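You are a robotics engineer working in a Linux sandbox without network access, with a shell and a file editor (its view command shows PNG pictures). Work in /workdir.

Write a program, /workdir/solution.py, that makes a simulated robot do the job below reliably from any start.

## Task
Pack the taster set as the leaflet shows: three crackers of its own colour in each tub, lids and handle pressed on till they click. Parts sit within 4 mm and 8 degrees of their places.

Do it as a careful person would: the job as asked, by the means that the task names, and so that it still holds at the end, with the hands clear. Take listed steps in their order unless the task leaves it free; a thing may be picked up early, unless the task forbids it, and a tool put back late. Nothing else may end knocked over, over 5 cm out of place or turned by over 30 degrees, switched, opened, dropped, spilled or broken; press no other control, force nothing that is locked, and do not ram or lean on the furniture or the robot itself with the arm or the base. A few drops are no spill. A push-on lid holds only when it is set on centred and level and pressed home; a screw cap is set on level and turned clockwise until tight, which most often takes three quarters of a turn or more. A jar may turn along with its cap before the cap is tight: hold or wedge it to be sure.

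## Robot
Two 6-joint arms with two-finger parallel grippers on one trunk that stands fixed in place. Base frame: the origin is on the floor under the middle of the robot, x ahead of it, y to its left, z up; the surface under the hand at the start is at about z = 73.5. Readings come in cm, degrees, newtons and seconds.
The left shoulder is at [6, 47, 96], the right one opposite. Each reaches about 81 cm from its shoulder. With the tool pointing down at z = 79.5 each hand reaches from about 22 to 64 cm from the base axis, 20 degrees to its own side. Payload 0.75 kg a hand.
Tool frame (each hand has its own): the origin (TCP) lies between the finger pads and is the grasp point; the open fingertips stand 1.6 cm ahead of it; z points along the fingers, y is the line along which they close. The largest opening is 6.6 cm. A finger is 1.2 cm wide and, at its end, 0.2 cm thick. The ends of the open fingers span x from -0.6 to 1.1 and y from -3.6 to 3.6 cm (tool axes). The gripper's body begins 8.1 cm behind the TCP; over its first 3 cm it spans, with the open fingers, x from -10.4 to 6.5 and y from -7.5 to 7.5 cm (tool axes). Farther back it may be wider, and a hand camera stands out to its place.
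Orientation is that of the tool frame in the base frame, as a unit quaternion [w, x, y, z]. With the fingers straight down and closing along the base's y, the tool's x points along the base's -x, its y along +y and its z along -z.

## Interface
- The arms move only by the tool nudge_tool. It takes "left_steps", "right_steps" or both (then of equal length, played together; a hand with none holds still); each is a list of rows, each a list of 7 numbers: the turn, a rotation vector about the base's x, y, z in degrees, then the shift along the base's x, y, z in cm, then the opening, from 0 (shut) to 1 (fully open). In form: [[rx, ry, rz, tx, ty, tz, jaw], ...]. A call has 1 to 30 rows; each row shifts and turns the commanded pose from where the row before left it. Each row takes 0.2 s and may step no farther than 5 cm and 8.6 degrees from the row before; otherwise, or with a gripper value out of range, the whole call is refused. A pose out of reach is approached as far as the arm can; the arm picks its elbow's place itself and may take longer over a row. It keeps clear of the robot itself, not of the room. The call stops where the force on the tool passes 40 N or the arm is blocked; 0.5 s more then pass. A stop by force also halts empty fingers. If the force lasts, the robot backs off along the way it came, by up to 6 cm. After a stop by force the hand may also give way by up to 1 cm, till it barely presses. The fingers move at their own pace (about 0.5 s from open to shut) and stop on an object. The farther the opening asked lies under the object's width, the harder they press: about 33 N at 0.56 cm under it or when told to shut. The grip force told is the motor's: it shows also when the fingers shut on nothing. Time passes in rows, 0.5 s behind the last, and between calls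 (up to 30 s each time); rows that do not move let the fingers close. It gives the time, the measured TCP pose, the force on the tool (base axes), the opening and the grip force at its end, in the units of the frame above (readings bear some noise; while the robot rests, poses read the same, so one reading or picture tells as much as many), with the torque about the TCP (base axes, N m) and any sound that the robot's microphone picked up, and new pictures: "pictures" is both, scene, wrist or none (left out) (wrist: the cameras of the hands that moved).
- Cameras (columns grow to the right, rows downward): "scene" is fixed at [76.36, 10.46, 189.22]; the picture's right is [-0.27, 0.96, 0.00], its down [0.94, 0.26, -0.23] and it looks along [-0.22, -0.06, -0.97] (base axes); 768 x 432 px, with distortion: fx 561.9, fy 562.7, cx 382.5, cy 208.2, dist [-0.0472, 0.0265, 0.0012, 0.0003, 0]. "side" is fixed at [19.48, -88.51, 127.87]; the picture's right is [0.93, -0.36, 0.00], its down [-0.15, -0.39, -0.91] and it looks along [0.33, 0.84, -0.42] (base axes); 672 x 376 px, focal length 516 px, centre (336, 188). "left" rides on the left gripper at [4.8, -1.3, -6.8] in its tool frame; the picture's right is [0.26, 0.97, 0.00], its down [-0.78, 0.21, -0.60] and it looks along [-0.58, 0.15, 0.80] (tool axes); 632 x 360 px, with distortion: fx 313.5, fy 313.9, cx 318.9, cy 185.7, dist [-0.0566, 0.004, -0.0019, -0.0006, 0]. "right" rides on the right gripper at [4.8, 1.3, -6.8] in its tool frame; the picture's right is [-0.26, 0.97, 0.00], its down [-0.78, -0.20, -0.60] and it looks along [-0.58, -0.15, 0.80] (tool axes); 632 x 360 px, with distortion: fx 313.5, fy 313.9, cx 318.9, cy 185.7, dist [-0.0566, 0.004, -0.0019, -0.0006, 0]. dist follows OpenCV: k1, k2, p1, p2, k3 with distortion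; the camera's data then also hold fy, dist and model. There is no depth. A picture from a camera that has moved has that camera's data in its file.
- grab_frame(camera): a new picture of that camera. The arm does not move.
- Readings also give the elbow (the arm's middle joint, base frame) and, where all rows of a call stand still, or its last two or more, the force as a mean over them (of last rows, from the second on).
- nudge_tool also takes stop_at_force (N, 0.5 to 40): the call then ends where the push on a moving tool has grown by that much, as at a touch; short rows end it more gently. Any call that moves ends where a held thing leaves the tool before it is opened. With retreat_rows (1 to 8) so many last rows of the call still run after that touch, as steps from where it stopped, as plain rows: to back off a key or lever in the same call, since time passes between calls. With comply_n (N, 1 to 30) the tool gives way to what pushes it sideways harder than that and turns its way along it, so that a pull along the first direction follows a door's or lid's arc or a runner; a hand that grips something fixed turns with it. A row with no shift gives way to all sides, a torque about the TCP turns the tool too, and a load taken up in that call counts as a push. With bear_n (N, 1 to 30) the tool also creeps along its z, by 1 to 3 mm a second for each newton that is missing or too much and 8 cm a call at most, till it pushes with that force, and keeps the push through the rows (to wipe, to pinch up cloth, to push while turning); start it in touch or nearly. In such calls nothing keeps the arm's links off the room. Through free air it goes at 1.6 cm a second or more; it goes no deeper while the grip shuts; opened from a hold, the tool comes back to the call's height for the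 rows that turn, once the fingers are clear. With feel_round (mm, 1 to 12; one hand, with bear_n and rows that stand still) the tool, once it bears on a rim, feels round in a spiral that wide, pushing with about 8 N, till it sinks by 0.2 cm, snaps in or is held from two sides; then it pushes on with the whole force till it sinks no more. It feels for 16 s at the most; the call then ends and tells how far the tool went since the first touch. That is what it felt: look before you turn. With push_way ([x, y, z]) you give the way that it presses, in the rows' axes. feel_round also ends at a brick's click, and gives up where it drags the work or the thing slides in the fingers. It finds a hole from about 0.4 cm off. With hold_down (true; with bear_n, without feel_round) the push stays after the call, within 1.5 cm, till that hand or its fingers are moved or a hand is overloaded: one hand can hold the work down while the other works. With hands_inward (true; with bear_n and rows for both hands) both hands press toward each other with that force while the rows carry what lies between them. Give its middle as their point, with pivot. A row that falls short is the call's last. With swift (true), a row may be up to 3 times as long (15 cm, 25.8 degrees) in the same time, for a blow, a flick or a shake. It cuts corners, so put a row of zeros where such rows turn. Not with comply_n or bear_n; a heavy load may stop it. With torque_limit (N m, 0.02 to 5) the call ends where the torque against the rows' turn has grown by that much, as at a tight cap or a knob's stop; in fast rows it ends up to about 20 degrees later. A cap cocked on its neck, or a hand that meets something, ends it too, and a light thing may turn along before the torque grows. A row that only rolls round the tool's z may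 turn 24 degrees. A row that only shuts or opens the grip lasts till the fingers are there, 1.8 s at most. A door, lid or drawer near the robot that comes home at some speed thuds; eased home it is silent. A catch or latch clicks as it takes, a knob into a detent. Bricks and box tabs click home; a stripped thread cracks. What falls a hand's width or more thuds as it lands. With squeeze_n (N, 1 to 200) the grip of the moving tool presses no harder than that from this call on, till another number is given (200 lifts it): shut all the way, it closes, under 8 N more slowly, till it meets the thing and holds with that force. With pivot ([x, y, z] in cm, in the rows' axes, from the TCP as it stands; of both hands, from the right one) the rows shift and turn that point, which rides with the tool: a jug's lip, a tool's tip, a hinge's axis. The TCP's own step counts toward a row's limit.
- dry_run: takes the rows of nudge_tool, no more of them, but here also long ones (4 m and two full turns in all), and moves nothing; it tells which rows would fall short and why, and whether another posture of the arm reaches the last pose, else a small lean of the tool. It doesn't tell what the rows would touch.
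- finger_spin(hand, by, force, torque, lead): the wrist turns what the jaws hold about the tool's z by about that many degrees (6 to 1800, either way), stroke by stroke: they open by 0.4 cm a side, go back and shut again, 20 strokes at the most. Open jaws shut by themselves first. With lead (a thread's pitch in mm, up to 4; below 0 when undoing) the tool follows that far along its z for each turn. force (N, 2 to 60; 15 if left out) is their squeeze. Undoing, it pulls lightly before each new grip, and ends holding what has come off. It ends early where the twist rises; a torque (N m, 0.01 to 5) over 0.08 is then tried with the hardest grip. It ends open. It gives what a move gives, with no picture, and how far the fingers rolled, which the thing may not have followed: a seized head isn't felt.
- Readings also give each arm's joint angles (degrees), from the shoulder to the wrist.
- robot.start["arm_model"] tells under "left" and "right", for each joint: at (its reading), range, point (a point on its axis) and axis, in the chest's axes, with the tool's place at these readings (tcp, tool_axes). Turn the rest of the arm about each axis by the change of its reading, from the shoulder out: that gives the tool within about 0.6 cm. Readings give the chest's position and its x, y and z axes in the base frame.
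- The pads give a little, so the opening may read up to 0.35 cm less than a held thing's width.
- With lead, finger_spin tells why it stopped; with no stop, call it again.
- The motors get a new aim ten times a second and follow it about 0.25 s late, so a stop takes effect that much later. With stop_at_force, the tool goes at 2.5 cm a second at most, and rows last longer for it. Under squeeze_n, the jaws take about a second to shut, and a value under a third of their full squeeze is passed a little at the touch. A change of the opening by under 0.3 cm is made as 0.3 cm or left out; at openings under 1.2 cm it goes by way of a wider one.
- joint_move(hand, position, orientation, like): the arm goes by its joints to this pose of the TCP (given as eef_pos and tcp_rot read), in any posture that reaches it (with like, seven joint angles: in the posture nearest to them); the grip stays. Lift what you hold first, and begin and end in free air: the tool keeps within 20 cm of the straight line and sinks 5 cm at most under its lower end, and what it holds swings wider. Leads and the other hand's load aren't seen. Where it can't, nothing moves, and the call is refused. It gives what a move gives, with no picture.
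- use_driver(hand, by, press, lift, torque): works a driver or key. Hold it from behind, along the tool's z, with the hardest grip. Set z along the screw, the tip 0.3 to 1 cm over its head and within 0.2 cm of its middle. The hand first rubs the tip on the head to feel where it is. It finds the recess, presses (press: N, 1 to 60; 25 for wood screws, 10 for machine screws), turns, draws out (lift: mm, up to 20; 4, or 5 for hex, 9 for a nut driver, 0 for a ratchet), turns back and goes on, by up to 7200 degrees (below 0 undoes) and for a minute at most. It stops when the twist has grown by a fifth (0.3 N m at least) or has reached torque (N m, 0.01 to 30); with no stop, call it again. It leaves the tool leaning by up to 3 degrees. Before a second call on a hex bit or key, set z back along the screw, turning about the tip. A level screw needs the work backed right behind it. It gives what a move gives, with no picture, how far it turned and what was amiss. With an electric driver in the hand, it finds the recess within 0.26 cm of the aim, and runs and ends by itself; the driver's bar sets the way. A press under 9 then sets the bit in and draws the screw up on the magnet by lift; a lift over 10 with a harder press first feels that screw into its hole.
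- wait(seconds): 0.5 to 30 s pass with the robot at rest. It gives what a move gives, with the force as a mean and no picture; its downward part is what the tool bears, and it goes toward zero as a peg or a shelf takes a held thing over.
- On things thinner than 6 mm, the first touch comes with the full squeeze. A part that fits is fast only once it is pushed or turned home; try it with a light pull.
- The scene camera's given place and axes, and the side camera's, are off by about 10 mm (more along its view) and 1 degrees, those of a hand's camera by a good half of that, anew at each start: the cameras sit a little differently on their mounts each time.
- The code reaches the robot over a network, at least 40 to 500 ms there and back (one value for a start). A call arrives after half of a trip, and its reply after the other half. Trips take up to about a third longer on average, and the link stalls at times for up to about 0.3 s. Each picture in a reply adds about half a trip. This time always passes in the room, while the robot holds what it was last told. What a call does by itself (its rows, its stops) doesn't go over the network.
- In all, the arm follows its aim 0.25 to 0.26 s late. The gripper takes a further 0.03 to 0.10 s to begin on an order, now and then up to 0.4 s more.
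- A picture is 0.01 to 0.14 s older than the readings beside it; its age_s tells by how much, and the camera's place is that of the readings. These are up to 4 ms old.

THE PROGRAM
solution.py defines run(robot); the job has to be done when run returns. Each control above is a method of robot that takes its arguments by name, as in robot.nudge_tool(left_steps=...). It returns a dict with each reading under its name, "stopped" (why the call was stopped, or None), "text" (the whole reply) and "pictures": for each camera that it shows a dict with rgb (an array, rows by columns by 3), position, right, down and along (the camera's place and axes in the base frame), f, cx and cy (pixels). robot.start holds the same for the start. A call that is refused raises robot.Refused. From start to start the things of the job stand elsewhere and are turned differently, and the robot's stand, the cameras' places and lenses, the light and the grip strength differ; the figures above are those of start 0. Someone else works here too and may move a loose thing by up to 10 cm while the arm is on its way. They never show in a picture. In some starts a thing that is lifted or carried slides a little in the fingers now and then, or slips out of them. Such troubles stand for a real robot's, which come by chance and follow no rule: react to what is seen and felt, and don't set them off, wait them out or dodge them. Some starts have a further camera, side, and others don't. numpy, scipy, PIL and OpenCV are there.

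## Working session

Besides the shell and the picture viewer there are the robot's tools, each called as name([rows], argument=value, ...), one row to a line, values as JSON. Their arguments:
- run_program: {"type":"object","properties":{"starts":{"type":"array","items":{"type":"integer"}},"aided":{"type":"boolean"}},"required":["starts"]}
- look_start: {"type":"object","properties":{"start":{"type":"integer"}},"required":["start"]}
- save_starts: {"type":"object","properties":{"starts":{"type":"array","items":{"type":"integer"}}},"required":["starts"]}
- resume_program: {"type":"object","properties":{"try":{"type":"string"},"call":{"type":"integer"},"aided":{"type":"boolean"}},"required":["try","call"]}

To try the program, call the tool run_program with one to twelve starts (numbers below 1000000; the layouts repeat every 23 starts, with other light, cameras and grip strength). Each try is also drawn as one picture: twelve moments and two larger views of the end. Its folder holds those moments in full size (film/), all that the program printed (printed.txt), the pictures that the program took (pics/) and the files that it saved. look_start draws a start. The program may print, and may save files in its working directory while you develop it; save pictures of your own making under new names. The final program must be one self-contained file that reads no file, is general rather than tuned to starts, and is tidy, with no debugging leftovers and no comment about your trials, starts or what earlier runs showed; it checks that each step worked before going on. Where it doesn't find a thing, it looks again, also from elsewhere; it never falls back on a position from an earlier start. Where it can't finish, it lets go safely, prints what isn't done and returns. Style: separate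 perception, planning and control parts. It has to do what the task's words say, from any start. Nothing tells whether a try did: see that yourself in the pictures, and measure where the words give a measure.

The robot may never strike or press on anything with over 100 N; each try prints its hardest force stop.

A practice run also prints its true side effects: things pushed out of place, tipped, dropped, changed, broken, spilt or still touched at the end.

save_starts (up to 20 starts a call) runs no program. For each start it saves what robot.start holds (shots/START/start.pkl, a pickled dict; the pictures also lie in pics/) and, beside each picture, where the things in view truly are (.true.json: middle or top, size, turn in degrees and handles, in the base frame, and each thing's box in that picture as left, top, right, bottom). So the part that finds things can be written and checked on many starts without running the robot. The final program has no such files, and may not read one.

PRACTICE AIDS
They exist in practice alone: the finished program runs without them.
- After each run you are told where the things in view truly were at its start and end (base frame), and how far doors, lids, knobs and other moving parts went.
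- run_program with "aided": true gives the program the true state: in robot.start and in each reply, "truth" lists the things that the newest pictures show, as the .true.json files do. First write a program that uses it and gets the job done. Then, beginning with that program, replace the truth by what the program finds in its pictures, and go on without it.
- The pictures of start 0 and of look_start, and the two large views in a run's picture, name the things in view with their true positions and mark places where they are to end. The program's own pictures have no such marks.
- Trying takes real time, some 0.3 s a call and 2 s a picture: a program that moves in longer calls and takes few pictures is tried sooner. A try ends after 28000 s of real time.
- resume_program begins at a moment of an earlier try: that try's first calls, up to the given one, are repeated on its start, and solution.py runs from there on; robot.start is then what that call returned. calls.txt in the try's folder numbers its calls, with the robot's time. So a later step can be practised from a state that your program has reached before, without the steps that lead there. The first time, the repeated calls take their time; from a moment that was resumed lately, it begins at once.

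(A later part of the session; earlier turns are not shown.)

```bash
cd /workdir; wc -l src/*; cat src/20_perception.py
```

```text
   260 src/10_geometry.py
   804 src/20_perception.py
   422 src/30_planning.py
   212 src/40_control.py
   494 src/50_job.py
  2192 total


# ======================================================================================
# Perception: pictures, edge fits, calibration and finding the parts
# ======================================================================================

# Each colour's range of hues in degrees, and the saturation that it has at the least.
PAINTS = {"green": (85, 155, 0.36), "orange": (13, 31, 0.52), "red": (-9, 12, 0.36), "pink": (-50, -10, 0.28),
          "wood": (22, 44, 0.36), "table": (65, 200, 0.05)}
TABLE_RGB = np.float32([0.85, 1.0, 0.88])
TINTS = {"green": (-0.75, 0.45, -0.5), "orange": (0.75, -0.05, -0.7), "red": (0.8, -0.5, -0.3),
         "pink": (0.65, -0.75, 0.1), "dark": (-0.58, -0.58, -0.58), "clear": (0.55, 0.3, 0.75),
         "green band": (-0.77, 0.1, -0.63), "orange band": (0.2, -0.4, -0.89), "red band": (0.25, -0.77, -0.58)}


def sample(image, pixels):
    """Bilinear samples of an image at an array of (column, row) pairs."""
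    pixels = np.asarray(pixels, np.float32)
    grid = pixels.reshape(-1, pixels.shape[-2], 2)
    out = cv2.remap(image, grid[..., 0], grid[..., 1], cv2.INTER_LINEAR, borderMode=cv2.BORDER_REPLICATE)
    return out.reshape(pixels.shape[:-1] + image.shape[2:])


def balanced(rgb):
    """A picture without its camera's colour cast, going by the pale green of the table."""
    spots = cv2.blur(rgb, (5, 5))[::3, ::3].reshape(-1, 3)
    greenness = 2 * spots[:, 1] / (spots[:, 0] + spots[:, 2] + 1)
    table = spots[(greenness > 1.09) & (greenness < 1.25) & (spots[:, 1] > 70)]
    return rgb * TABLE_RGB / np.median(table / table[:, 1:2], 0) if len(table) > 0.02 * len(spots) else rgb


def told_camera(picture):
    """The camera's pose as the robot tells it."""
    u, _, vt = np.linalg.svd(np.array([picture["right"], picture["down"], picture["along"]], float).T)
    return pose(picture["position"], u @ vt)


class View:
    """A picture with its lens, the camera's pose and a map of what the robot itself hides."""

    def __init__(self, picture, frame):
        self.rgb = balanced(np.asarray(picture["rgb"], np.float32))
        self.height, self.width = self.rgb.shape[:2]
        self.focal = np.array([picture["f"], picture.get("fy", picture["f"])])
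        self.centre = np.array([picture["cx"], picture["cy"]])
        self.lens = np.array(picture.get("dist", np.zeros(5)), float)
        self.frame = frame
        self.hue, self.saturation, self.value = cv2.split(
            cv2.cvtColor(cv2.GaussianBlur(self.rgb, (0, 0), 0.8) / 255, cv2.COLOR_RGB2HSV))
        self.hue[self.hue > 240] -= 360
        self.hidden = np.zeros(self.value.shape, np.uint8)
        self.silhouettes = {}

    @property
    def eye(self):
        return self.frame[:3, 3]

    def pixels(self, local):
        """Where points given in the camera's own axes show in the picture."""
        depth = np.maximum(local[..., 2], 1e-2)
        x, y = local[..., 0] / depth, local[..., 1] / depth
        k1, k2, p1, p2, k3 = self.lens
        r2 = np.minimum(x * x + y * y, 3.0)
        gain = 1 + r2 * (k1 + r2 * (k2 + r2 * k3))
        return np.stack([x * gain + 2 * p1 * x * y + p2 * (r2 + 2 * x * x),
                         y * gain + p1 * (r2 + 2 * y * y) + 2 * p2 * x * y], -1) * self.focal + self.centre

    def project(self, points):
        return self.pixels((np.asarray(points) - self.eye) @ self.frame[:3, :3])

    def within(self, pixels, margin=0):
        return np.all((pixels > margin) & (pixels < [self.width - 1 - margin, self.height - 1 - margin]), -1)

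    def clear(self, pixels):
        return self.within(pixels) & (sample(self.hidden, pixels) == 0)

    def purity(self, colour):
        """The saturation where the picture has a colour, and zero elsewhere."""
        low, high, _ = PAINTS[colour]
        return self.saturation * ((self.hue > low) & (self.hue < high) & (self.value > 0.1))

    def coloured(self, colour):
        return (self.purity(colour) > PAINTS[colour][2]).astype(np.float32)

    def silhouette(self, colour, faint, full):
        """A picture that is flat in a colour's tint where this one has that colour, and black elsewhere."""
        if (colour, faint, full) not in self.silhouettes:
            solid = cv2.morphologyEx(self.purity(colour), cv2.MORPH_CLOSE, np.ones((5, 5), np.uint8))
            solid = np.clip((solid - faint) / (full - faint), 0, 1)
            self.silhouettes[colour, faint, full] = 70 * solid[..., None] * np.float32(TINTS[colour])
        return self.silhouettes[colour, faint, full]

    def share(self, colour, points, fewest=1):
        """How many of those of some points that are open to view show a colour, from 0 to 1."""
        pixels = self.project(points)
        pixels = pixels[self.clear(pixels)]
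        return sample(self.coloured(colour), pixels).mean() if len(pixels) >= fewest else 0.0

    def hide_robot(self, breadth):
        """Marks black patches at least `breadth` pixels across as hidden."""
        black = ((self.value < 0.27) & (self.saturation * self.value < 0.06)).astype(np.uint8)
        self.hidden |= cv2.morphologyEx(black, cv2.MORPH_OPEN, np.ones((breadth, breadth), np.uint8))

    def hide(self, points):
        """Marks what lies behind a solid with these corners as hidden."""
        hull = cv2.convexHull(np.round(self.project(points)).astype(np.int32))
        cv2.fillConvexPoly(self.hidden, hull, 1)


class WristView(View):
    """A hand camera's picture; its pose follows the arm's calibration."""

    def __init__(self, reply, model):
        super().__init__(reply["pictures"][model.side], None)
        self.model = model
        self.q = read_joints(reply, model.side)
        self.opening = reply[model.side + "_gripper_width"]
        self.refresh()
        for side in (-1, 1):
            tip = np.array([TIP_FRONT, self.opening / 2, TIP_Z])
            outer, back = tip + [0, TIP_THICKNESS, 0], tip + [TIP_BACK - TIP_FRONT, 0, 0]
            corners = np.array([outer + 6 * OUTER_EDGE, outer + 3 * OUTER_EDGE, outer, tip, back,
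                                back + 3 * INNER_EDGE, back + 6.5 * INNER_EDGE]) * [1, side, 1]
            outline = self.project(apply(self.tool, corners))
            below = [[outline[-1, 0], 2000], [outline[0, 0] + side * 600, 2000], outline[0] + [side * 600, 0]]
            cv2.fillPoly(self.hidden, [np.round(np.vstack([outline, below])).astype(np.int32)], 1)
        self.hidden = cv2.dilate(self.hidden, np.ones((5, 5), np.uint8))

    def refresh(self):
        self.tool = self.model.true_pose(self.q)
        self.frame = self.tool @ self.model.mount


# ---- Fitting a part's edges to pictures ----

class Edges:
    """Points along edges of a part, in its own frame.

    `tint` is the way the colour changes on crossing the edge toward `inside`; without it any
    change counts.  With `width` the points lie on a line of that width and tint instead.  With
    `vivid` the part is told from what is behind it by its colour alone, however it is shaded:
    the two numbers are the saturations that count as none and as all of that colour.
    """

    def __init__(self, points, tangents, keep=slice(None), tint=None, inside=(0, 0, 0), width=0.0, vivid=None):
        self.points, self.tangents = points[keep], tangents[keep]
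        self.inside = np.broadcast_to(np.asarray(inside, float), points.shape)[keep]
        self.tint, self.width, self.vivid = tint, width, vivid


def circle(radius, z, count, x=0.0):
    angle = (np.arange(count) + 0.5) * 2 * np.pi / count
    out = np.c_[np.cos(angle), np.sin(angle), np.zeros(count)]
    return radius * out + [x, 0, z], np.cross(UP, out)


def disc(radius, z):
    return np.vstack([circle(radius * share / 3, z, 16)[0] for share in (1, 2, 3)])


def segment(start, end, count):
    start, end = np.asarray(start, float), np.asarray(end, float)
    return start + np.outer((np.arange(count) + 0.5) / count, end - start), np.tile(unit(end - start), (count, 1))


def joined(pieces):
    return tuple(np.vstack(part) for part in zip(*pieces))


def faces_eye(points, tangents, eye):
    """Whether the upright wall under a counter-clockwise edge is turned toward the eye."""
    return np.sum((eye - points) * np.cross(tangents, UP), 1) > 0


def behind_wall(points, eye, x, inner, outer, low, high):
    """Whether an upright tube at (x, 0) lies between each point and the eye."""
    rays = eye - points
    along = (np.linspace(low, high, 12) - points[:, 2:]) / rays[:, 2:]
    radius = np.hypot(points[:, :1] + along * rays[:, :1] - x, points[:, 1:2] + along * rays[:, 1:2])
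    ahead = along > 1e-3
    return (np.where(ahead, radius, np.inf).min(1) < outer) & (np.where(ahead, radius, -np.inf).max(1) > inner)


def find_edges(view, frame, edges, reach):
    """Looks across each edge point, `reach` pixels either way.

    Returns the points that were found, their pixels, the normals there and their weights, and the
    number of points that were open to view.
    """
    nothing = np.zeros((0, 3)), np.zeros((0, 2)), np.zeros((0, 2)), np.zeros(0), 0
    if not len(edges.points):
        return nothing
    world = apply(frame, edges.points)
    pixels = view.project(world)
    tangent = unit(view.project(apply(frame, edges.points + 0.01 * edges.tangents)) - pixels)
    normal = tangent[:, ::-1] * [-1, 1]
    inward = view.project(apply(frame, edges.points + 0.02 * (edges.inside - edges.points))) - pixels
    normal *= np.where(np.sum(normal * inward, 1) < 0, -1, 1)[:, None]
    ends = pixels[:, None] + np.linspace(-1, 1, 5)[:, None] * normal[:, None] * min(reach, 6)
    seen = view.clear(ends).all(1)
    if not seen.any():
        return nothing
    points, pixels, tangent, normal = edges.points[seen], pixels[seen], tangent[seen], normal[seen]

    flank = 3
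    if edges.width:
        flank += int(round(edges.width * view.focal[0] / np.linalg.norm(world.mean(0) - view.eye))) + 1
    offsets = np.arange(-2 * reach - flank, 2 * reach + flank + 1) / 2
    line = pixels[:, None] + offsets[:, None] * normal[:, None]
    image = view.rgb if edges.vivid is None else view.silhouette(edges.tint, *edges.vivid)
    profile = sum(sample(image, line + along * tangent[:, None]) for along in (-1, 0, 1)) / 3

    def at(shift):
        return profile[:, flank + shift:len(offsets) - flank + shift]

    if edges.width:
        middle = (at(-1) + at(0) + at(1)) / 3
        sides = np.stack([middle - at(-flank), middle - at(flank)]) @ TINTS[edges.tint]
        strength = 2 * sides.mean(0) + 2 * sides.min(0)
    else:
        change = at(2) + at(1) - at(-1) - at(-2)
        strength = np.linalg.norm(change, axis=-1) if edges.tint is None else change @ TINTS[edges.tint]
    offsets = offsets[flank:-flank]
    peak = (strength[:, 1:-1] >= strength[:, :-2]) & (strength[:, 1:-1] >= strength[:, 2:])
    best = np.argmax(peak * strength[:, 1:-1] * np.exp(-0.4 * (offsets[1:-1] / reach) ** 2), 1)
    rows = np.arange(len(points))
    before, top, after = (strength[rows, best + k] for k in range(3))
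    offset = offsets[best + 1] + 0.25 * np.clip((before - after) / np.minimum(before - 2 * top + after, -1e-6), -1, 1)
    found = peak[rows, best] & (top > 12)
    return (points[found], (pixels + offset[:, None] * normal)[found], normal[found],
            np.clip(top[found] / 50, 0, 1), len(points))


class Fit:
    """A fitted pose, what the edges alone tell of it, and how many edge points agree with it."""

    def __init__(self, frame, information, agreeing, open_to_view):
        self.frame, self.information, self.agreeing = frame, information, agreeing
        self.share = agreeing / max(open_to_view, 1)

    def good(self, points, share):
        return self.agreeing >= points and self.share >= share


FREE = np.r_[[3.0] * 3, [0.2] * 3]
UPRIGHT = np.array([3.0, 3.0, 0.2, 1e-5, 1e-5, 0.2])


def fit_edges(views, guess, outline, spread, reaches=(8, 5, 3, 2)):
    """Moves a part from `guess` till its edges match the views.

    `outline(eye)` lists the edges seen from a point of the part's frame; `spread` says how far
    the guess may be off in each of the six ways.
    """
    frame, prior = guess, np.diag(1 / np.square(spread))
    for reach in reaches:
        marks = [(view, *find_edges(view, frame, edges, reach))
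                 for view in views for edges in outline(apply(inverse(frame), view.eye))]
        open_to_view = sum(mark[-1] for mark in marks)
        marks = [mark for mark in marks if len(mark[1])]
        if not marks:
            return Fit(frame, np.zeros((6, 6)), 0, open_to_view)
        weight = np.concatenate([mark[4] for mark in marks])

        def misses(candidate):
            return np.concatenate([np.sum((view.project(apply(candidate, points)) - pixels) * normals, 1)
                                   for view, points, pixels, normals, _, _ in marks])

        miss = misses(frame)
        slope = np.stack([(misses(nudged(frame, step)) - miss) / 1e-4 for step in np.eye(6) * 1e-4], 1)
        off, step = difference(frame, guess), np.zeros(6)
        for scale in np.geomspace(reach, max(reach / 5, 0.5), 8):
            robust = weight / (1 + ((miss + slope @ step) / scale) ** 2)
            information = (slope.T * robust) @ slope / max(reach / 2, 1.0) ** 2
            pull = (slope.T * robust) @ miss / max(reach / 2, 1.0) ** 2
            step = -np.linalg.solve(information + prior, pull + prior @ off)
        frame = nudged(frame, step)
    return Fit(frame, information, int(np.sum(np.abs(misses(frame)) < 0.6 * reaches[-1])), open_to_view)


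def finger_edges(opening):
    pieces = []
    for side in (-1, 1):
        flip = np.array([1, side, 1])
        front = np.array([TIP_FRONT, opening / 2 + 0.015, TIP_Z])
        back, outer = front + [TIP_BACK - TIP_FRONT, 0, 0], front + [0, TIP_THICKNESS, 0]
        lines = ((outer + 0.15 * OUTER_EDGE, outer + 4 * OUTER_EDGE, 30),
                 (0.85 * front + 0.15 * back, 0.15 * front + 0.85 * back, 10),
                 (back + 0.15 * INNER_EDGE, back + 5 * INNER_EDGE, 30))
        pieces.append(Edges(*joined(segment(a * flip, b * flip, n) for a, b, n in lines), tint="dark",
                            inside=(0, side * (opening / 2 + 0.5), -0.5)))
    return pieces


def carrier_edges(eye, filled=()):
    """The carrier's edges in sight of the eye, with tubs standing in the `filled` sockets."""
    length, width, top = PLATE
    corners = [(-length, -width), (length, -width), (length, width), (-length, width)]
    pieces = []
    for k in range(4):
        points, tangents = segment(corners[k] + (top,), corners[(k + 1) % 4] + (top,), (50, 16)[k % 2])
        patched = (k == 0) & (np.abs((points[:, 0] + 3.6) % 7.2 - 3.6) < 2.2) & (np.abs(points[:, 0]) < 10)
        keep = ~patched & ~faces_eye(points, tangents, eye)
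        pieces.append((points[keep], tangents[keep]))
    rim = joined(pieces)
< truncated lines 313-511 >
...age in (layer, self.seen))
        return total / np.maximum(seen, 0.65)

    def best(self, score, yaw=0.0):
        cell = np.unravel_index(np.argmax(np.where(self.inside, score, -9)), score.shape)
        return float(score[cell]), standing(*self.points[cell][:2], yaw)


def first(pair):
    return pair[0]


def any_of(results):
    """The first of some results that is not None."""
    return next((result for result in results if result is not None), None)


def search_carrier(views, area, last=None):
    """The score (up to 1) and pose of the best match for the carrier, headed much like `last` if given."""
    headings = np.arange(0, 360, 4) * DEG if last is None else heading(last) + np.arange(-48, 49, 4) * DEG
    flat = TableMap(views, TABLE + PLATE[2], area, 16, 0.4)
    pink = flat.share("pink")
    spot = np.hypot(*flat.stencil(1.6)) < 1.6
    discs = {colour: flat.mean(flat.share(colour) - 0.5 * pink, spot) for colour in COLOURS}
    matches = []
    for yaw in headings:
        along, across = flat.stencil(15.5, yaw)
        beyond = np.maximum(np.abs(along) - PLATE[0], np.abs(across) - PLATE[1])
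        sockets = np.min([np.hypot(along - x, across) for x in SOCKET_X.values()], 0) < RING_INNER
        score = 0.75 * (flat.mean(pink, (beyond < 0) & ~sockets) - flat.mean(pink, (beyond > 0.4) & (beyond < 2)))
        for colour, x in SOCKET_X.items():
            cells = np.round(np.array([np.cos(yaw), np.sin(yaw)]) * x / flat.cell).astype(int)
            score += np.roll(discs[colour], -cells, (0, 1)) / 12
        matches.append(flat.best(score, yaw))
    return max(matches, key=first)


def search_stand(views, area):
    """The score and pose of the best match for the handle's stand; its x points to the left."""
    flat = TableMap(views, TABLE + STAND[2], area, 16, 0.4)
    wood = flat.share("wood")
    matches = []
    for yaw in np.arange(0, 180, 4) * DEG:
        along, across = flat.stencil(15.5, yaw)
        beyond = np.maximum(np.abs(along) - STAND[0], np.abs(across) - STAND[1])
        matches.append(flat.best(flat.mean(wood, beyond < 0) - flat.mean(wood, (beyond > 0.4) & (beyond < 2)), yaw))
    return max(matches, key=first)


# A round part shows its colour at a height, between two radii, and none of it beyond a third.
Look = namedtuple("Look", "height inner outer blank least_score edges reaches")
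LOOKS = {"tub": Look(5.55, 2.2, 2.75, 3.8, 0.05, tub_edges, (16, 10, 6, 3, 2)),
         "lid": Look(0.8, 0.0, 2.6, 3.8, 0.55, lid_edges, (16, 10, 6, 3, 2)),
         "cracker": Look(1.2, 0.0, 1.3, 2.2, 0.45, cracker_edges, (14, 10, 7, 5))}
HANDLE_REACHES = (16, 10, 6, 3, 2)


class Part:
    """A thing on the table; `frame` is where it was last seen."""

    def __init__(self, kind, colour):
        self.kind, self.colour, self.frame = kind, colour, None
        self.shape = np.array(SHAPES[kind])
        self.radius, self.height = self.shape[:, 1:].max(0)
        self.packed, self.failures = False, 0

    def __str__(self):
        return f"{self.colour} {self.kind}"

    def fit(self, views, guess, spread):
        if self.kind == "handle":
            return fit_edges(views, guess, handle_edges, spread, HANDLE_REACHES)
        look = LOOKS[self.kind]
        return fit_edges(views, guess, partial(look.edges, colour=self.colour), spread, look.reaches)

    def corners(self):
        """Points round the part's outside, in its own frame."""
        return np.vstack([circle(radius, z, 12, x)[0] for x, radius, top in self.shape for z in (0, top / 2, top)])


def search_parts(views, kind, colour, area):
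    """Poses of what looks like a part of this kind and colour, the best match first."""
    look = LOOKS[kind]
    flat = TableMap(views, TABLE + look.height, area, 5, 0.25)
    layer = flat.banded(colour) if kind == "tub" else flat.share(colour)
    radius = np.hypot(*flat.stencil(look.blank + 0.7))
    score = flat.mean(layer, (radius >= look.inner) & (radius < look.outer))
    score -= 1.5 * flat.mean(layer, (radius > look.blank) & (radius < look.blank + 0.7))
    if look.inner:
        score -= flat.mean(layer, radius < 1.2)
    score = cv2.GaussianBlur(score, (0, 0), 0.8)
    matches = []
    while len(matches) < 8 and flat.best(score)[0] > look.least_score:
        matches.append(flat.best(score)[1])
        score[np.linalg.norm(flat.points[..., :2] - matches[-1][:2, 3], axis=-1) < look.blank + 0.5] = -9
    return matches


def floor_under(view, frame):
    """The height of what a cracker lies on, told by the colour round it: table, carrier or tray."""
    ring = apply(standing(*frame[:2, 3]), circle(2.3, 0.4, 24)[0])
    floors = (("table", TABLE), ("pink", TABLE + PLATE[2]))
    return next((z for colour, z in floors if view.share(colour, ring) > 0.5), TRAY_FLOOR)


def confirm(views, part, guess):
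    """The exact pose of a part that stands near the guess, if one of the nearest views shows it."""
    middle = apply(guess, circle(part.radius, part.height, 12)[0])
    showing = [view for view in views if view.clear(view.project(middle)).mean() > 0.4]
    for view in sorted(showing, key=lambda view: np.linalg.norm(view.eye - guess[:3, 3]))[:3]:
        spread = UPRIGHT
        if part.kind == "cracker":
            guess, spread = standing(*guess[:2, 3], z=floor_under(view, guess)), np.r_[1, 1, 0.06, 1e-5, 1e-5, 1e-5]
        fit = part.fit([view], guess, spread)
        face = apply(fit.frame, disc(0.6 * part.radius, part.height))
        painted = part.kind == "tub" or view.share(part.colour, face) > 0.6
        if painted and fit.good(50 if part.kind == "tub" else 18, 0.55) and gap(fit.frame, guess) < 2.5:
            return fit.frame
    return None


def locate_carrier(view, guess, filled):
    """The carrier's fit in a view, if it lies within about a hand's width of the guess.

    Its rounded edges look soft from close by, so fewer of them need agree if it is just where it was.
    """
    edges = partial(carrier_edges, filled=filled)
    fit = fit_edges([view], guess, edges, np.r_[[0.5] * 3, [1.5 * DEG] * 3])
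    if not fit.good(40, 0.8):
        match = search_carrier([view], around(guess, 13), guess if filled else None)[1]
        fit = max(fit, fit_edges([view], match, edges, FREE, (12, 8, 5, 3, 2, 2)), key=lambda fit: fit.share)
    return fit if fit.good(40, 0.42 if gap(fit.frame, guess) < 0.5 else 0.65) else None


# How far a held part is expected to shift (cm) and turn (degrees), how many of its edge points must
# agree with a fit, and with what share of them no other fit need be tried.
IN_HAND = {"tub": (1.0, 8, 30, 0.75), "lid": (1.0, 3, 30, 0.75), "handle": (0.6, 2, 60, 0.65)}


def locate_held(views, part, tool, held):
    """A part's pose in the frame of the tool that holds it; it may have slid or turned since `held`."""
    if part.kind == "cracker":
        fit = part.fit(views, tool @ held, np.r_[0.5, 0.5, 0.08, [3 * DEG] * 3])
        return inverse(tool) @ fit.frame if fit.good(8, 0.6) else held
    shift, twist, points, sure = IN_HAND[part.kind]
    spread = np.r_[[shift] * 3, [twist * DEG] * 3]
    fit = part.fit(views, tool @ held, spread)
    if not fit.good(points, sure):
        pad = pose((PAD_X, 0, TIP_Z - 0.5))
        slips = [pad @ pose((x, 0, z), about_y(angle * DEG)) @ inverse(pad)
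                 for x, z, angle in itertools.product((0, -0.7, 0.7), (0, 0.7), range(-42, 43, 7))]
        other = max((part.fit(views, tool @ slip @ held, spread) for slip in slips), key=lambda fit: fit.agreeing)
        if other.agreeing > 1.15 * fit.agreeing:
            fit = other
    return inverse(tool) @ fit.frame if fit.good(points, 0.5) else None


def locate_seated(view, tub, socket):
    """The pose of a tub that stands in its socket, where it has a little play."""
    fit = tub.fit([view], socket, np.r_[0.4, 0.4, 0.06, [0.7 * DEG] * 3])
    return fit.frame if fit.good(40, 0.55) and gap(fit.frame, socket) < 0.9 else None


def locate_on_tub(view, lid, tub):
    """The pose of a lid that lies on a tub standing at `tub`, be it askew."""
    fit = lid.fit([view], tub @ LID_ON_TUB, np.r_[0.5, 0.5, 0.15, [2 * DEG] * 3])
    covered = view.share(lid.colour, apply(fit.frame, disc(2.4, LID_HEIGHT)), 17) > 0.6
    return fit.frame if covered and fit.good(20, 0.45) and gap(fit.frame, tub) < 1.5 else None


def locate_standing_handle(views, guess, sunk):
    """The pose of the handle, whose legs stand `sunk` deep in holes and may lean in them."""
    edges = partial(handle_edges, sunk=sunk)
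    fit = fit_edges(views, guess, edges, UPRIGHT, HANDLE_REACHES)
    if not fit.good(60, 0.6):
        leaning = [guess @ pose(axes=turn([lean * DEG, 0, 0])) for lean in range(-30, 31, 6)]
        fits = [fit_edges(views, frame, edges, np.r_[1, 1, 0.2, [3 * DEG] * 3], HANDLE_REACHES) for frame in leaning]
        fit = max(fits, key=lambda fit: fit.agreeing)
    return fit.frame if fit.good(60, 0.48) else None


def locate_over_carrier(views, tools, bench, held):
    """The carrier's pose, and the handle's in the tool that held it while the views were taken.

    Each camera is first set right by the carrier, so that the two agree far better than either
    agrees with the arms.
    """
    edges = partial(carrier_edges, filled=COLOURS)
    fit = fit_edges(views, bench.carrier.frame, edges, np.r_[0.5, 0.5, 0.03, 1e-4, 1e-4, 0.02])
    if not fit.good(100, 0.65):
        return None, None
    for view, tool in zip(views, tools):
        own = fit_edges([view], fit.frame, edges, np.r_[[0.08] * 3, [0.15 * DEG] * 3], (4, 3, 2))
        view.frame = inverse(tool) @ fit.frame @ inverse(own.frame) @ view.frame
    return fit.frame, locate_held(views, bench.handle, np.eye(4), held)


class Bench:
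    """What is known of the things on the table."""

    def __init__(self):
        self.carrier, self.handle, self.stand = Part("carrier", "pink"), Part("handle", "pink"), Part("stand", "wood")
        self.tubs = {colour: Part("tub", colour) for colour in COLOURS}
        self.lids = {colour: Part("lid", colour) for colour in COLOURS}
        self.crackers = [Part("cracker", colour) for _ in range(3) for colour in COLOURS]
        self.clutter = None

    @property
    def parts(self):
        return [*self.tubs.values(), *self.crackers, *self.lids.values()]

    @property
    def things(self):
        return [thing for thing in (self.carrier, self.handle, self.stand, *self.parts) if thing.frame is not None]

    @property
    def loose(self):
        return [part for part in self.parts if part.frame is not None and not part.packed]

    @property
    def complete(self):
        """Whether the place of every thing is known."""
        return self.stand.frame is not None and all(part.frame is not None for part in self.parts)

    @property
    def filled(self):
        return [colour for colour, tub in self.tubs.items() if tub.packed]

    def socket(self, colour):
        return self.carrier.frame @ pose((SOCKET_X[colour], 0, PLATE[2]))

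    def moving_with(self, thing):
        """A thing and, if it is the carrier, all that is packed in it."""
        return [other for other in self.things if other is thing or other.packed and thing is self.carrier]

    def move(self, thing, frame):
        for other in self.moving_with(thing):
            if other is not thing:
                other.frame = frame @ inverse(thing.frame) @ other.frame
        thing.frame = frame

    def could_be(self, part, frame):
        """Whether a match is in reach, and not a piece of the carrier, the stand, the leaflet or another part."""
        if min(gap(frame, pose(shoulder)) for shoulder in SHOULDER.values()) > FARTHEST:
            return False
        x, y, _ = np.abs(apply(inverse(self.carrier.frame), frame[:3, 3]))
        if part.kind == "cracker":
            taken = min(np.hypot(x - at, y) for at in SOCKET_X.values()) < RING_OUTER + 0.6
        else:
            taken = x < PLATE[0] and y < PLATE[1]
        if self.stand.frame is not None:
            along, ahead, _ = apply(inverse(self.stand.frame), frame[:3, 3])
            taken |= abs(along) < STAND[0] and ahead < STAND[1]
        return not taken and all(other is part or gap(other.frame, frame) > other.radius + 1 for other in self.loose)

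    def pick_out(self, views, part, matches):
        """The pose of the first match that turns out to be the part."""
        return any_of(confirm(views, part, match) for match in matches if self.could_be(part, match))

    def find_again(self, view, part):
        """The pose of a loose part in a close view, at or round its last place."""
        if part.kind == "lid" and part.frame[2, 3] > TABLE + TUB_HEIGHT / 2:
            return locate_on_tub(view, part, self.tubs[part.colour].frame)
        matches = search_parts([view], part.kind, part.colour, around(part.frame, 12))
        return self.pick_out([view], part, sorted(matches, key=partial(gap, part.frame)) + [part.frame])

    def check_sockets(self, views):
        """Notes which tubs stand in their sockets.  Gives the poses of the lids that lie loose on them."""
        laid = {}
        for colour in COLOURS:
            tub, lid, socket = self.tubs[colour], self.lids[colour], self.socket(colour)
            if tub.packed and not lid.packed:
                laid[lid] = any_of(locate_on_tub(view, lid, socket) for view in views)
            if laid.get(lid) is None and not lid.packed:
                tub.frame = any_of(locate_seated(view, tub, socket) for view in views)
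                tub.packed = tub.frame is not None
        return {lid: frame for lid, frame in laid.items() if frame is not None}

    def take_stock(self, views, known):
        """Enters the loose things, from `known` poses or the views, and maps what else covers the table."""
        score, stand = search_stand(views, WORK_AREA)
        if score > 0.5:
            self.stand.frame = stand
            if self.handle.frame is None:
                self.handle.frame = raised(stand, HANDLE_IN_STAND)
        for part in self.parts:
            if not part.packed:
                part.frame = known.get(part)
        missing = [part for part in self.parts if part.frame is None]
        matches = {key: search_parts(views, *key, WORK_AREA) for key in {(part.kind, part.colour) for part in missing}}
        for part in sorted(missing, key=lambda part: -part.radius):
            part.frame = self.pick_out(views, part, matches[part.kind, part.colour])
        for view in views:
            view.hide_robot(17)
        flat = TableMap(views, TABLE + 0.3, WORK_AREA, 0, 1.5)
        cells = flat.points[(flat.share("table") < 0.35) & (flat.seen > 0)]
        keep = (np.abs(apply(inverse(self.carrier.frame), cells))[:, :2] - PLATE[:2]).max(1) > 3
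        for part in self.parts:
            if part.frame is not None and part.kind != "cracker":
                keep &= np.linalg.norm(cells[:, :2] - part.frame[:2, 3], axis=1) > part.radius + part.height + 1
        self.clutter = cells[keep]
```

```bash
cd /workdir; sed -n 300,515p src/20_perception.py
```

```text
    for k in range(4):
        points, tangents = segment(corners[k] + (top,), corners[(k + 1) % 4] + (top,), (50, 16)[k % 2])
        patched = (k == 0) & (np.abs((points[:, 0] + 3.6) % 7.2 - 3.6) < 2.2) & (np.abs(points[:, 0]) < 10)
        keep = ~patched & ~faces_eye(points, tangents, eye)
        pieces.append((points[keep], tangents[keep]))
    rim = joined(pieces)
    pieces = []
    for colour, x in SOCKET_X.items():
        pieces += [circle(RING_OUTER, RING_TOP, 32, x), segment((x - 2, -3.18, top), (x + 2, -3.18, top), 10)]
        pieces += [segment((x + end, -3.2, top), (x + end, -4.1, top), 4) for end in (-2.01, 2.01)]
        if colour not in filled:
            pieces += [circle(RING_INNER, RING_TOP, 32, x), circle(DISC_RADIUS, top, 40, x)]
    for x in (-BOSS_X, BOSS_X):
        pieces += [circle(BOSS_OUTER, BOSS_TOP, 12, x), circle(BOSS_INNER, BOSS_TOP, 10, x)]

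    def in_sight(points):
        hidden = np.zeros(len(points), bool)
        for colour, x in SOCKET_X.items():
            hidden |= behind_wall(points, eye, x, RING_INNER - 0.1, RING_OUTER + 0.1, top, RING_TOP - 0.01)
            if colour in filled:
                hidden |= behind_wall(points, eye, x, 0, TUB_RADIUS + 0.2, RING_TOP, TUB_HEIGHT + 1.2)
        for x in (-BOSS_X, BOSS_X):
            hidden |= behind_wall(points, eye, x, 0, BOSS_OUTER + 0.1, top, BOSS_TOP - 0.01)
        return ~hidden

    details = joined(pieces)
    return [Edges(*rim, in_sight(rim[0]), "pink"), Edges(*details, in_sight(details[0]))]


def lid_edges(eye, colour):
    """The lid's outline: of each of its two rims, the part that lies beyond the other."""
    pieces = []
    for radius, z, way in ((LID_RADIUS - 0.035, LID_HEIGHT, 1), (LID_RADIUS, 0, -1)):
        points, tangents = circle(radius, z, 72)
        keep = faces_eye(points, tangents, eye) != (way * (eye[2] - z) > 0)
        pieces.append((points[keep], tangents[keep]))
    return [Edges(*joined(pieces), tint=colour, inside=(0, 0, LID_HEIGHT / 2), vivid=(0.24, 0.46))]


def tub_edges(eye, colour):
    """The bright rim and both edges of the band, which also shows through the wall."""
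    pieces = [Edges(*circle(*TUB_RIM, 72), tint="clear", width=0.12)]
    for (radius, z), way in zip(TUB_BAND, (1, -1)):
        points, tangents = circle(radius, z, 60)
        breadth = np.sum(unit(eye - points) * np.cross(tangents, UP), 1)
        pieces.append(Edges(points, tangents, np.abs(breadth) > 0.15, colour + " band", points + way * UP))
    return pieces


def cracker_edges(eye, colour):
    points = np.vstack([circle(radius, z, 48)[0] for radius, z in CRACKER_PROFILE])
    middle = UP * CRACKER_HEIGHT / 2
    ray = unit(middle - eye)
    across = unit(np.cross(ray, [0.6, 0.8, 0]))
    outward = circle(1, 0, 40)[0][:, :2] @ [across, np.cross(ray, across)]
    flat = (points - eye) / ((points - eye) @ ray)[:, None]
    outline = points[np.argmax(flat @ outward.T, 0)]
    return [Edges(outline, np.cross(ray, outward), tint=colour, inside=middle, vivid=(0.3, 0.65))]


def handle_edges(eye, sunk=0.0):
    """The handle's outline, without the lowest `sunk` cm of its legs."""
    length, half_width, half_height = HANDLE_GRIP
    angle = (np.arange(8) + 0.5) * np.pi / 16
    x, z = BOSS_X - HANDLE_BEND, HANDLE_HEIGHT - HANDLE_BEND
    pieces = []
    for end in (-1, 1):
        pieces += [segment((end * BOSS_X, 0, sunk + 0.5), (end * BOSS_X, 0, z), 24),
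                   segment((end * x, 0, HANDLE_HEIGHT), (end * (length + 0.5), 0, HANDLE_HEIGHT), 12),
                   (np.c_[end * (x + HANDLE_BEND * np.cos(angle)), 0 * angle, z + HANDLE_BEND * np.sin(angle)],
                    np.c_[-end * np.sin(angle), 0 * angle, np.cos(angle)])]
    middle, tangents = joined(pieces)
    across = unit(np.cross(tangents, eye - middle)) * HANDLE_RADIUS
    pieces = [Edges(middle + way * across, tangents, tint="pink", inside=middle) for way in (-1, 1)]
    middle, tangents = segment((0.4 - length, 0, HANDLE_HEIGHT), (length - 0.4, 0, HANDLE_HEIGHT), 20)
    across = unit(np.cross(tangents, eye - middle))
    corner = np.sign(across) * [0, half_width - GRIP_CORNER, half_height - GRIP_CORNER] + GRIP_CORNER * across
    return pieces + [Edges(middle + way * corner, tangents, tint="pink", inside=middle) for way in (-1, 1)]


# ---- Calibration ----

def find_mount(reply, side):
    """The hand camera's pose in the tool's frame, from the outlines of the open fingers."""
    picture = reply["pictures"][side]
    told = inverse(forward(side, read_joints(reply, side))) @ told_camera(picture)
    view = View(picture, told)
    edges = finger_edges(reply[side + "_gripper_width"])
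    dark = cv2.GaussianBlur((view.value < 0.28).astype(np.float32), (0, 0), 3)
    shifts = np.array(list(itertools.product(np.arange(-1.8, 1.81, 0.2), repeat=3)))
    score = 0
    for finger in edges:
        inward = unit(np.cross(finger.tangents, finger.points - view.eye)) * 0.15
        inward *= np.sign(np.sum(inward * (finger.inside - finger.points), 1))[:, None]
        for way in (1, -1):
            score = score + way * sample(dark, view.project(finger.points + way * inward + shifts[:, None])).sum(1)
    view.frame = shifted(told, -shifts[np.argmax(score)])
    fit = fit_edges([view], np.eye(4), lambda eye: edges, np.r_[[0.6] * 3, [0.6 * DEG] * 3], (12, 8, 4, 2, 2))
    return inverse(fit.frame) @ view.frame if fit.good(70, 0.6) else None


class Calibration:
    """Learns the arms' joint offsets and flex from pictures of the carrier lying on the table."""

    OFFSET_SPREAD = np.array([1.0, 1.0, 1.0, 2.5, 2.5, 2.5]) * DEG
    FLEX_SPREAD = np.array([1e-3, 0.04, 0.08, 0.35, 0.3, 1e-3]) * DEG
    WOBBLE = np.r_[[0.03] * 3, [0.1 * DEG] * 3]

    def __init__(self, models):
        self.models = models
        self.places = []
        self.sightings = []

    @property
    def carrier(self):
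        return standing(*self.places[-1])

    def add(self, view, fit):
        """Takes in a sighting.  One that is farther off than the arm can be wrong is of a new place."""
        doubt = 1.0 if sum(sighting[0] is view.model for sighting in self.sightings) > 2 else 3.5
        if (not self.places or gap(fit.frame, self.carrier) > 1.5 * doubt
                or abs(wrap(heading(fit.frame) - heading(self.carrier))) > 3.5 * DEG * doubt):
            self.places.append(np.r_[fit.frame[:2, 3], heading(fit.frame)])
        covariance = np.linalg.inv(fit.information / 6 + np.diag(1 / FREE ** 2)) + np.diag(self.WOBBLE ** 2)
        self.sightings.append((view.model, view.q, inverse(view.frame) @ fit.frame, len(self.places) - 1,
                               np.linalg.cholesky(np.linalg.inv(covariance)).T))
        self.solve()

    def solve(self):
        models = list(self.models.values())

        def misses(x):
            for model, values in zip(models, x[:24].reshape(2, 12)):
                model.offsets = values[:6] * self.OFFSET_SPREAD
                model.flex = values[6:] * self.FLEX_SPREAD
            places = [standing(*place) for place in x[24:].reshape(-1, 3)]
            return np.concatenate([x[:24]] + [
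                weights @ difference(model.true_pose(q) @ model.mount @ seen, places[place])
                for model, q, seen, place, weights in self.sightings])

        x = np.concatenate([np.r_[model.offsets / self.OFFSET_SPREAD, model.flex / self.FLEX_SPREAD]
                            for model in models] + self.places)
        for _ in range(2):
            miss = misses(x)
            slope = np.stack([(misses(x + step) - miss) / 1e-5 for step in np.eye(len(x)) * 1e-5], 1)
            weight = np.ones(len(miss))
            for _ in range(8):
                step = -np.linalg.solve((slope.T * weight) @ slope + 1e-6 * np.eye(len(x)), (slope.T * weight) @ miss)
                weight[24:] = 1 / np.hypot(1, (miss + slope @ step)[24:] / 2)
            x = x + step
        self.places = list(x[24:].reshape(-1, 3))
        return misses(x)[24:].reshape(-1, 6)


# ---- Searching the table ----

WORK_AREA = (np.array([18.0, -62.0]), np.array([84.0, 62.0]))
FARTHEST = 77.0


def around(frame, distance):
    return frame[:2, 3] - distance, frame[:2, 3] + distance


class TableMap:
    """Views laid flat onto a level plane, as a grid of cells over an area and a border round it."""

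    def __init__(self, views, z, area, border, cell):
        self.views, self.cell = views, cell
        x, y = np.meshgrid(*(np.arange(low - border, high + border, cell) for low, high in zip(*area)), indexing="ij")
        self.points = np.stack([x, y, np.full(x.shape, z)], -1)
        self.inside = np.all((self.points[..., :2] > area[0]) & (self.points[..., :2] < area[1]), -1)
        self.pixels = [view.project(self.points) for view in views]
        self.weights = []
        for view, pixels in zip(views, self.pixels):
            distance = np.linalg.norm(self.points - view.eye, axis=-1)
            self.weights.append((view.clear(pixels) & (view.eye[2] - z > 0.2 * distance)) / distance ** 4)
        self.seen = (sum(self.weights) > 0).astype(np.float32)

    def share(self, colour):
        """How much of each cell shows a colour, with the nearer views counting more."""
        shown = sum(sample(view.coloured(colour), pixels) * weight
                    for view, pixels, weight in zip(self.views, self.pixels, self.weights))
        return (shown / (sum(self.weights) + 1e-20)).astype(np.float32)

    def banded(self, colour):
        """How much more of a colour each cell shows than the places above and below it."""
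        total, weights = 0, 1e-20
        for view, pixels, weight in zip(self.views, self.pixels, self.weights):
            vivid = np.clip((view.purity(colour) - 0.2) / 0.3, 0, 1)
            nearby = np.maximum(*(sample(vivid, view.project(self.points + UP * rise)) for rise in (-1.3, 1.3)))
            weight = weight * np.minimum(1 - unit(self.points - view.eye)[..., 2] ** 2, 0.4) ** 2
            total, weights = total + weight * np.maximum(sample(vivid, pixels) - nearby, 0), weights + weight
        return (total / weights).astype(np.float32)

    def stencil(self, radius, yaw=0.0):
        """How far each cell of a square lies from its middle, along and across a heading."""
        steps = np.arange(-np.ceil(radius / self.cell), np.ceil(radius / self.cell) + 1) * self.cell
        x, y = np.meshgrid(steps, steps, indexing="ij")
        return x * np.cos(yaw) + y * np.sin(yaw), y * np.cos(yaw) - x * np.sin(yaw)

    def mean(self, layer, stencil):
        """The mean of a layer under a stencil, for every cell; it fades where little was seen."""
        stencil = (stencil / stencil.sum()).astype(np.float32)
        total, seen = (cv2.filter2D(image, -1, stencil, borderType=cv2.BORDER_CONSTANT) for image in (layer, self.seen))
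        return total / np.maximum(seen, 0.65)

    def best(self, score, yaw=0.0):
        cell = np.unravel_index(np.argmax(np.where(self.inside, score, -9)), score.shape)
        return float(score[cell]), standing(*self.points[cell][:2], yaw)


def first(pair):
    return pair[0]
```

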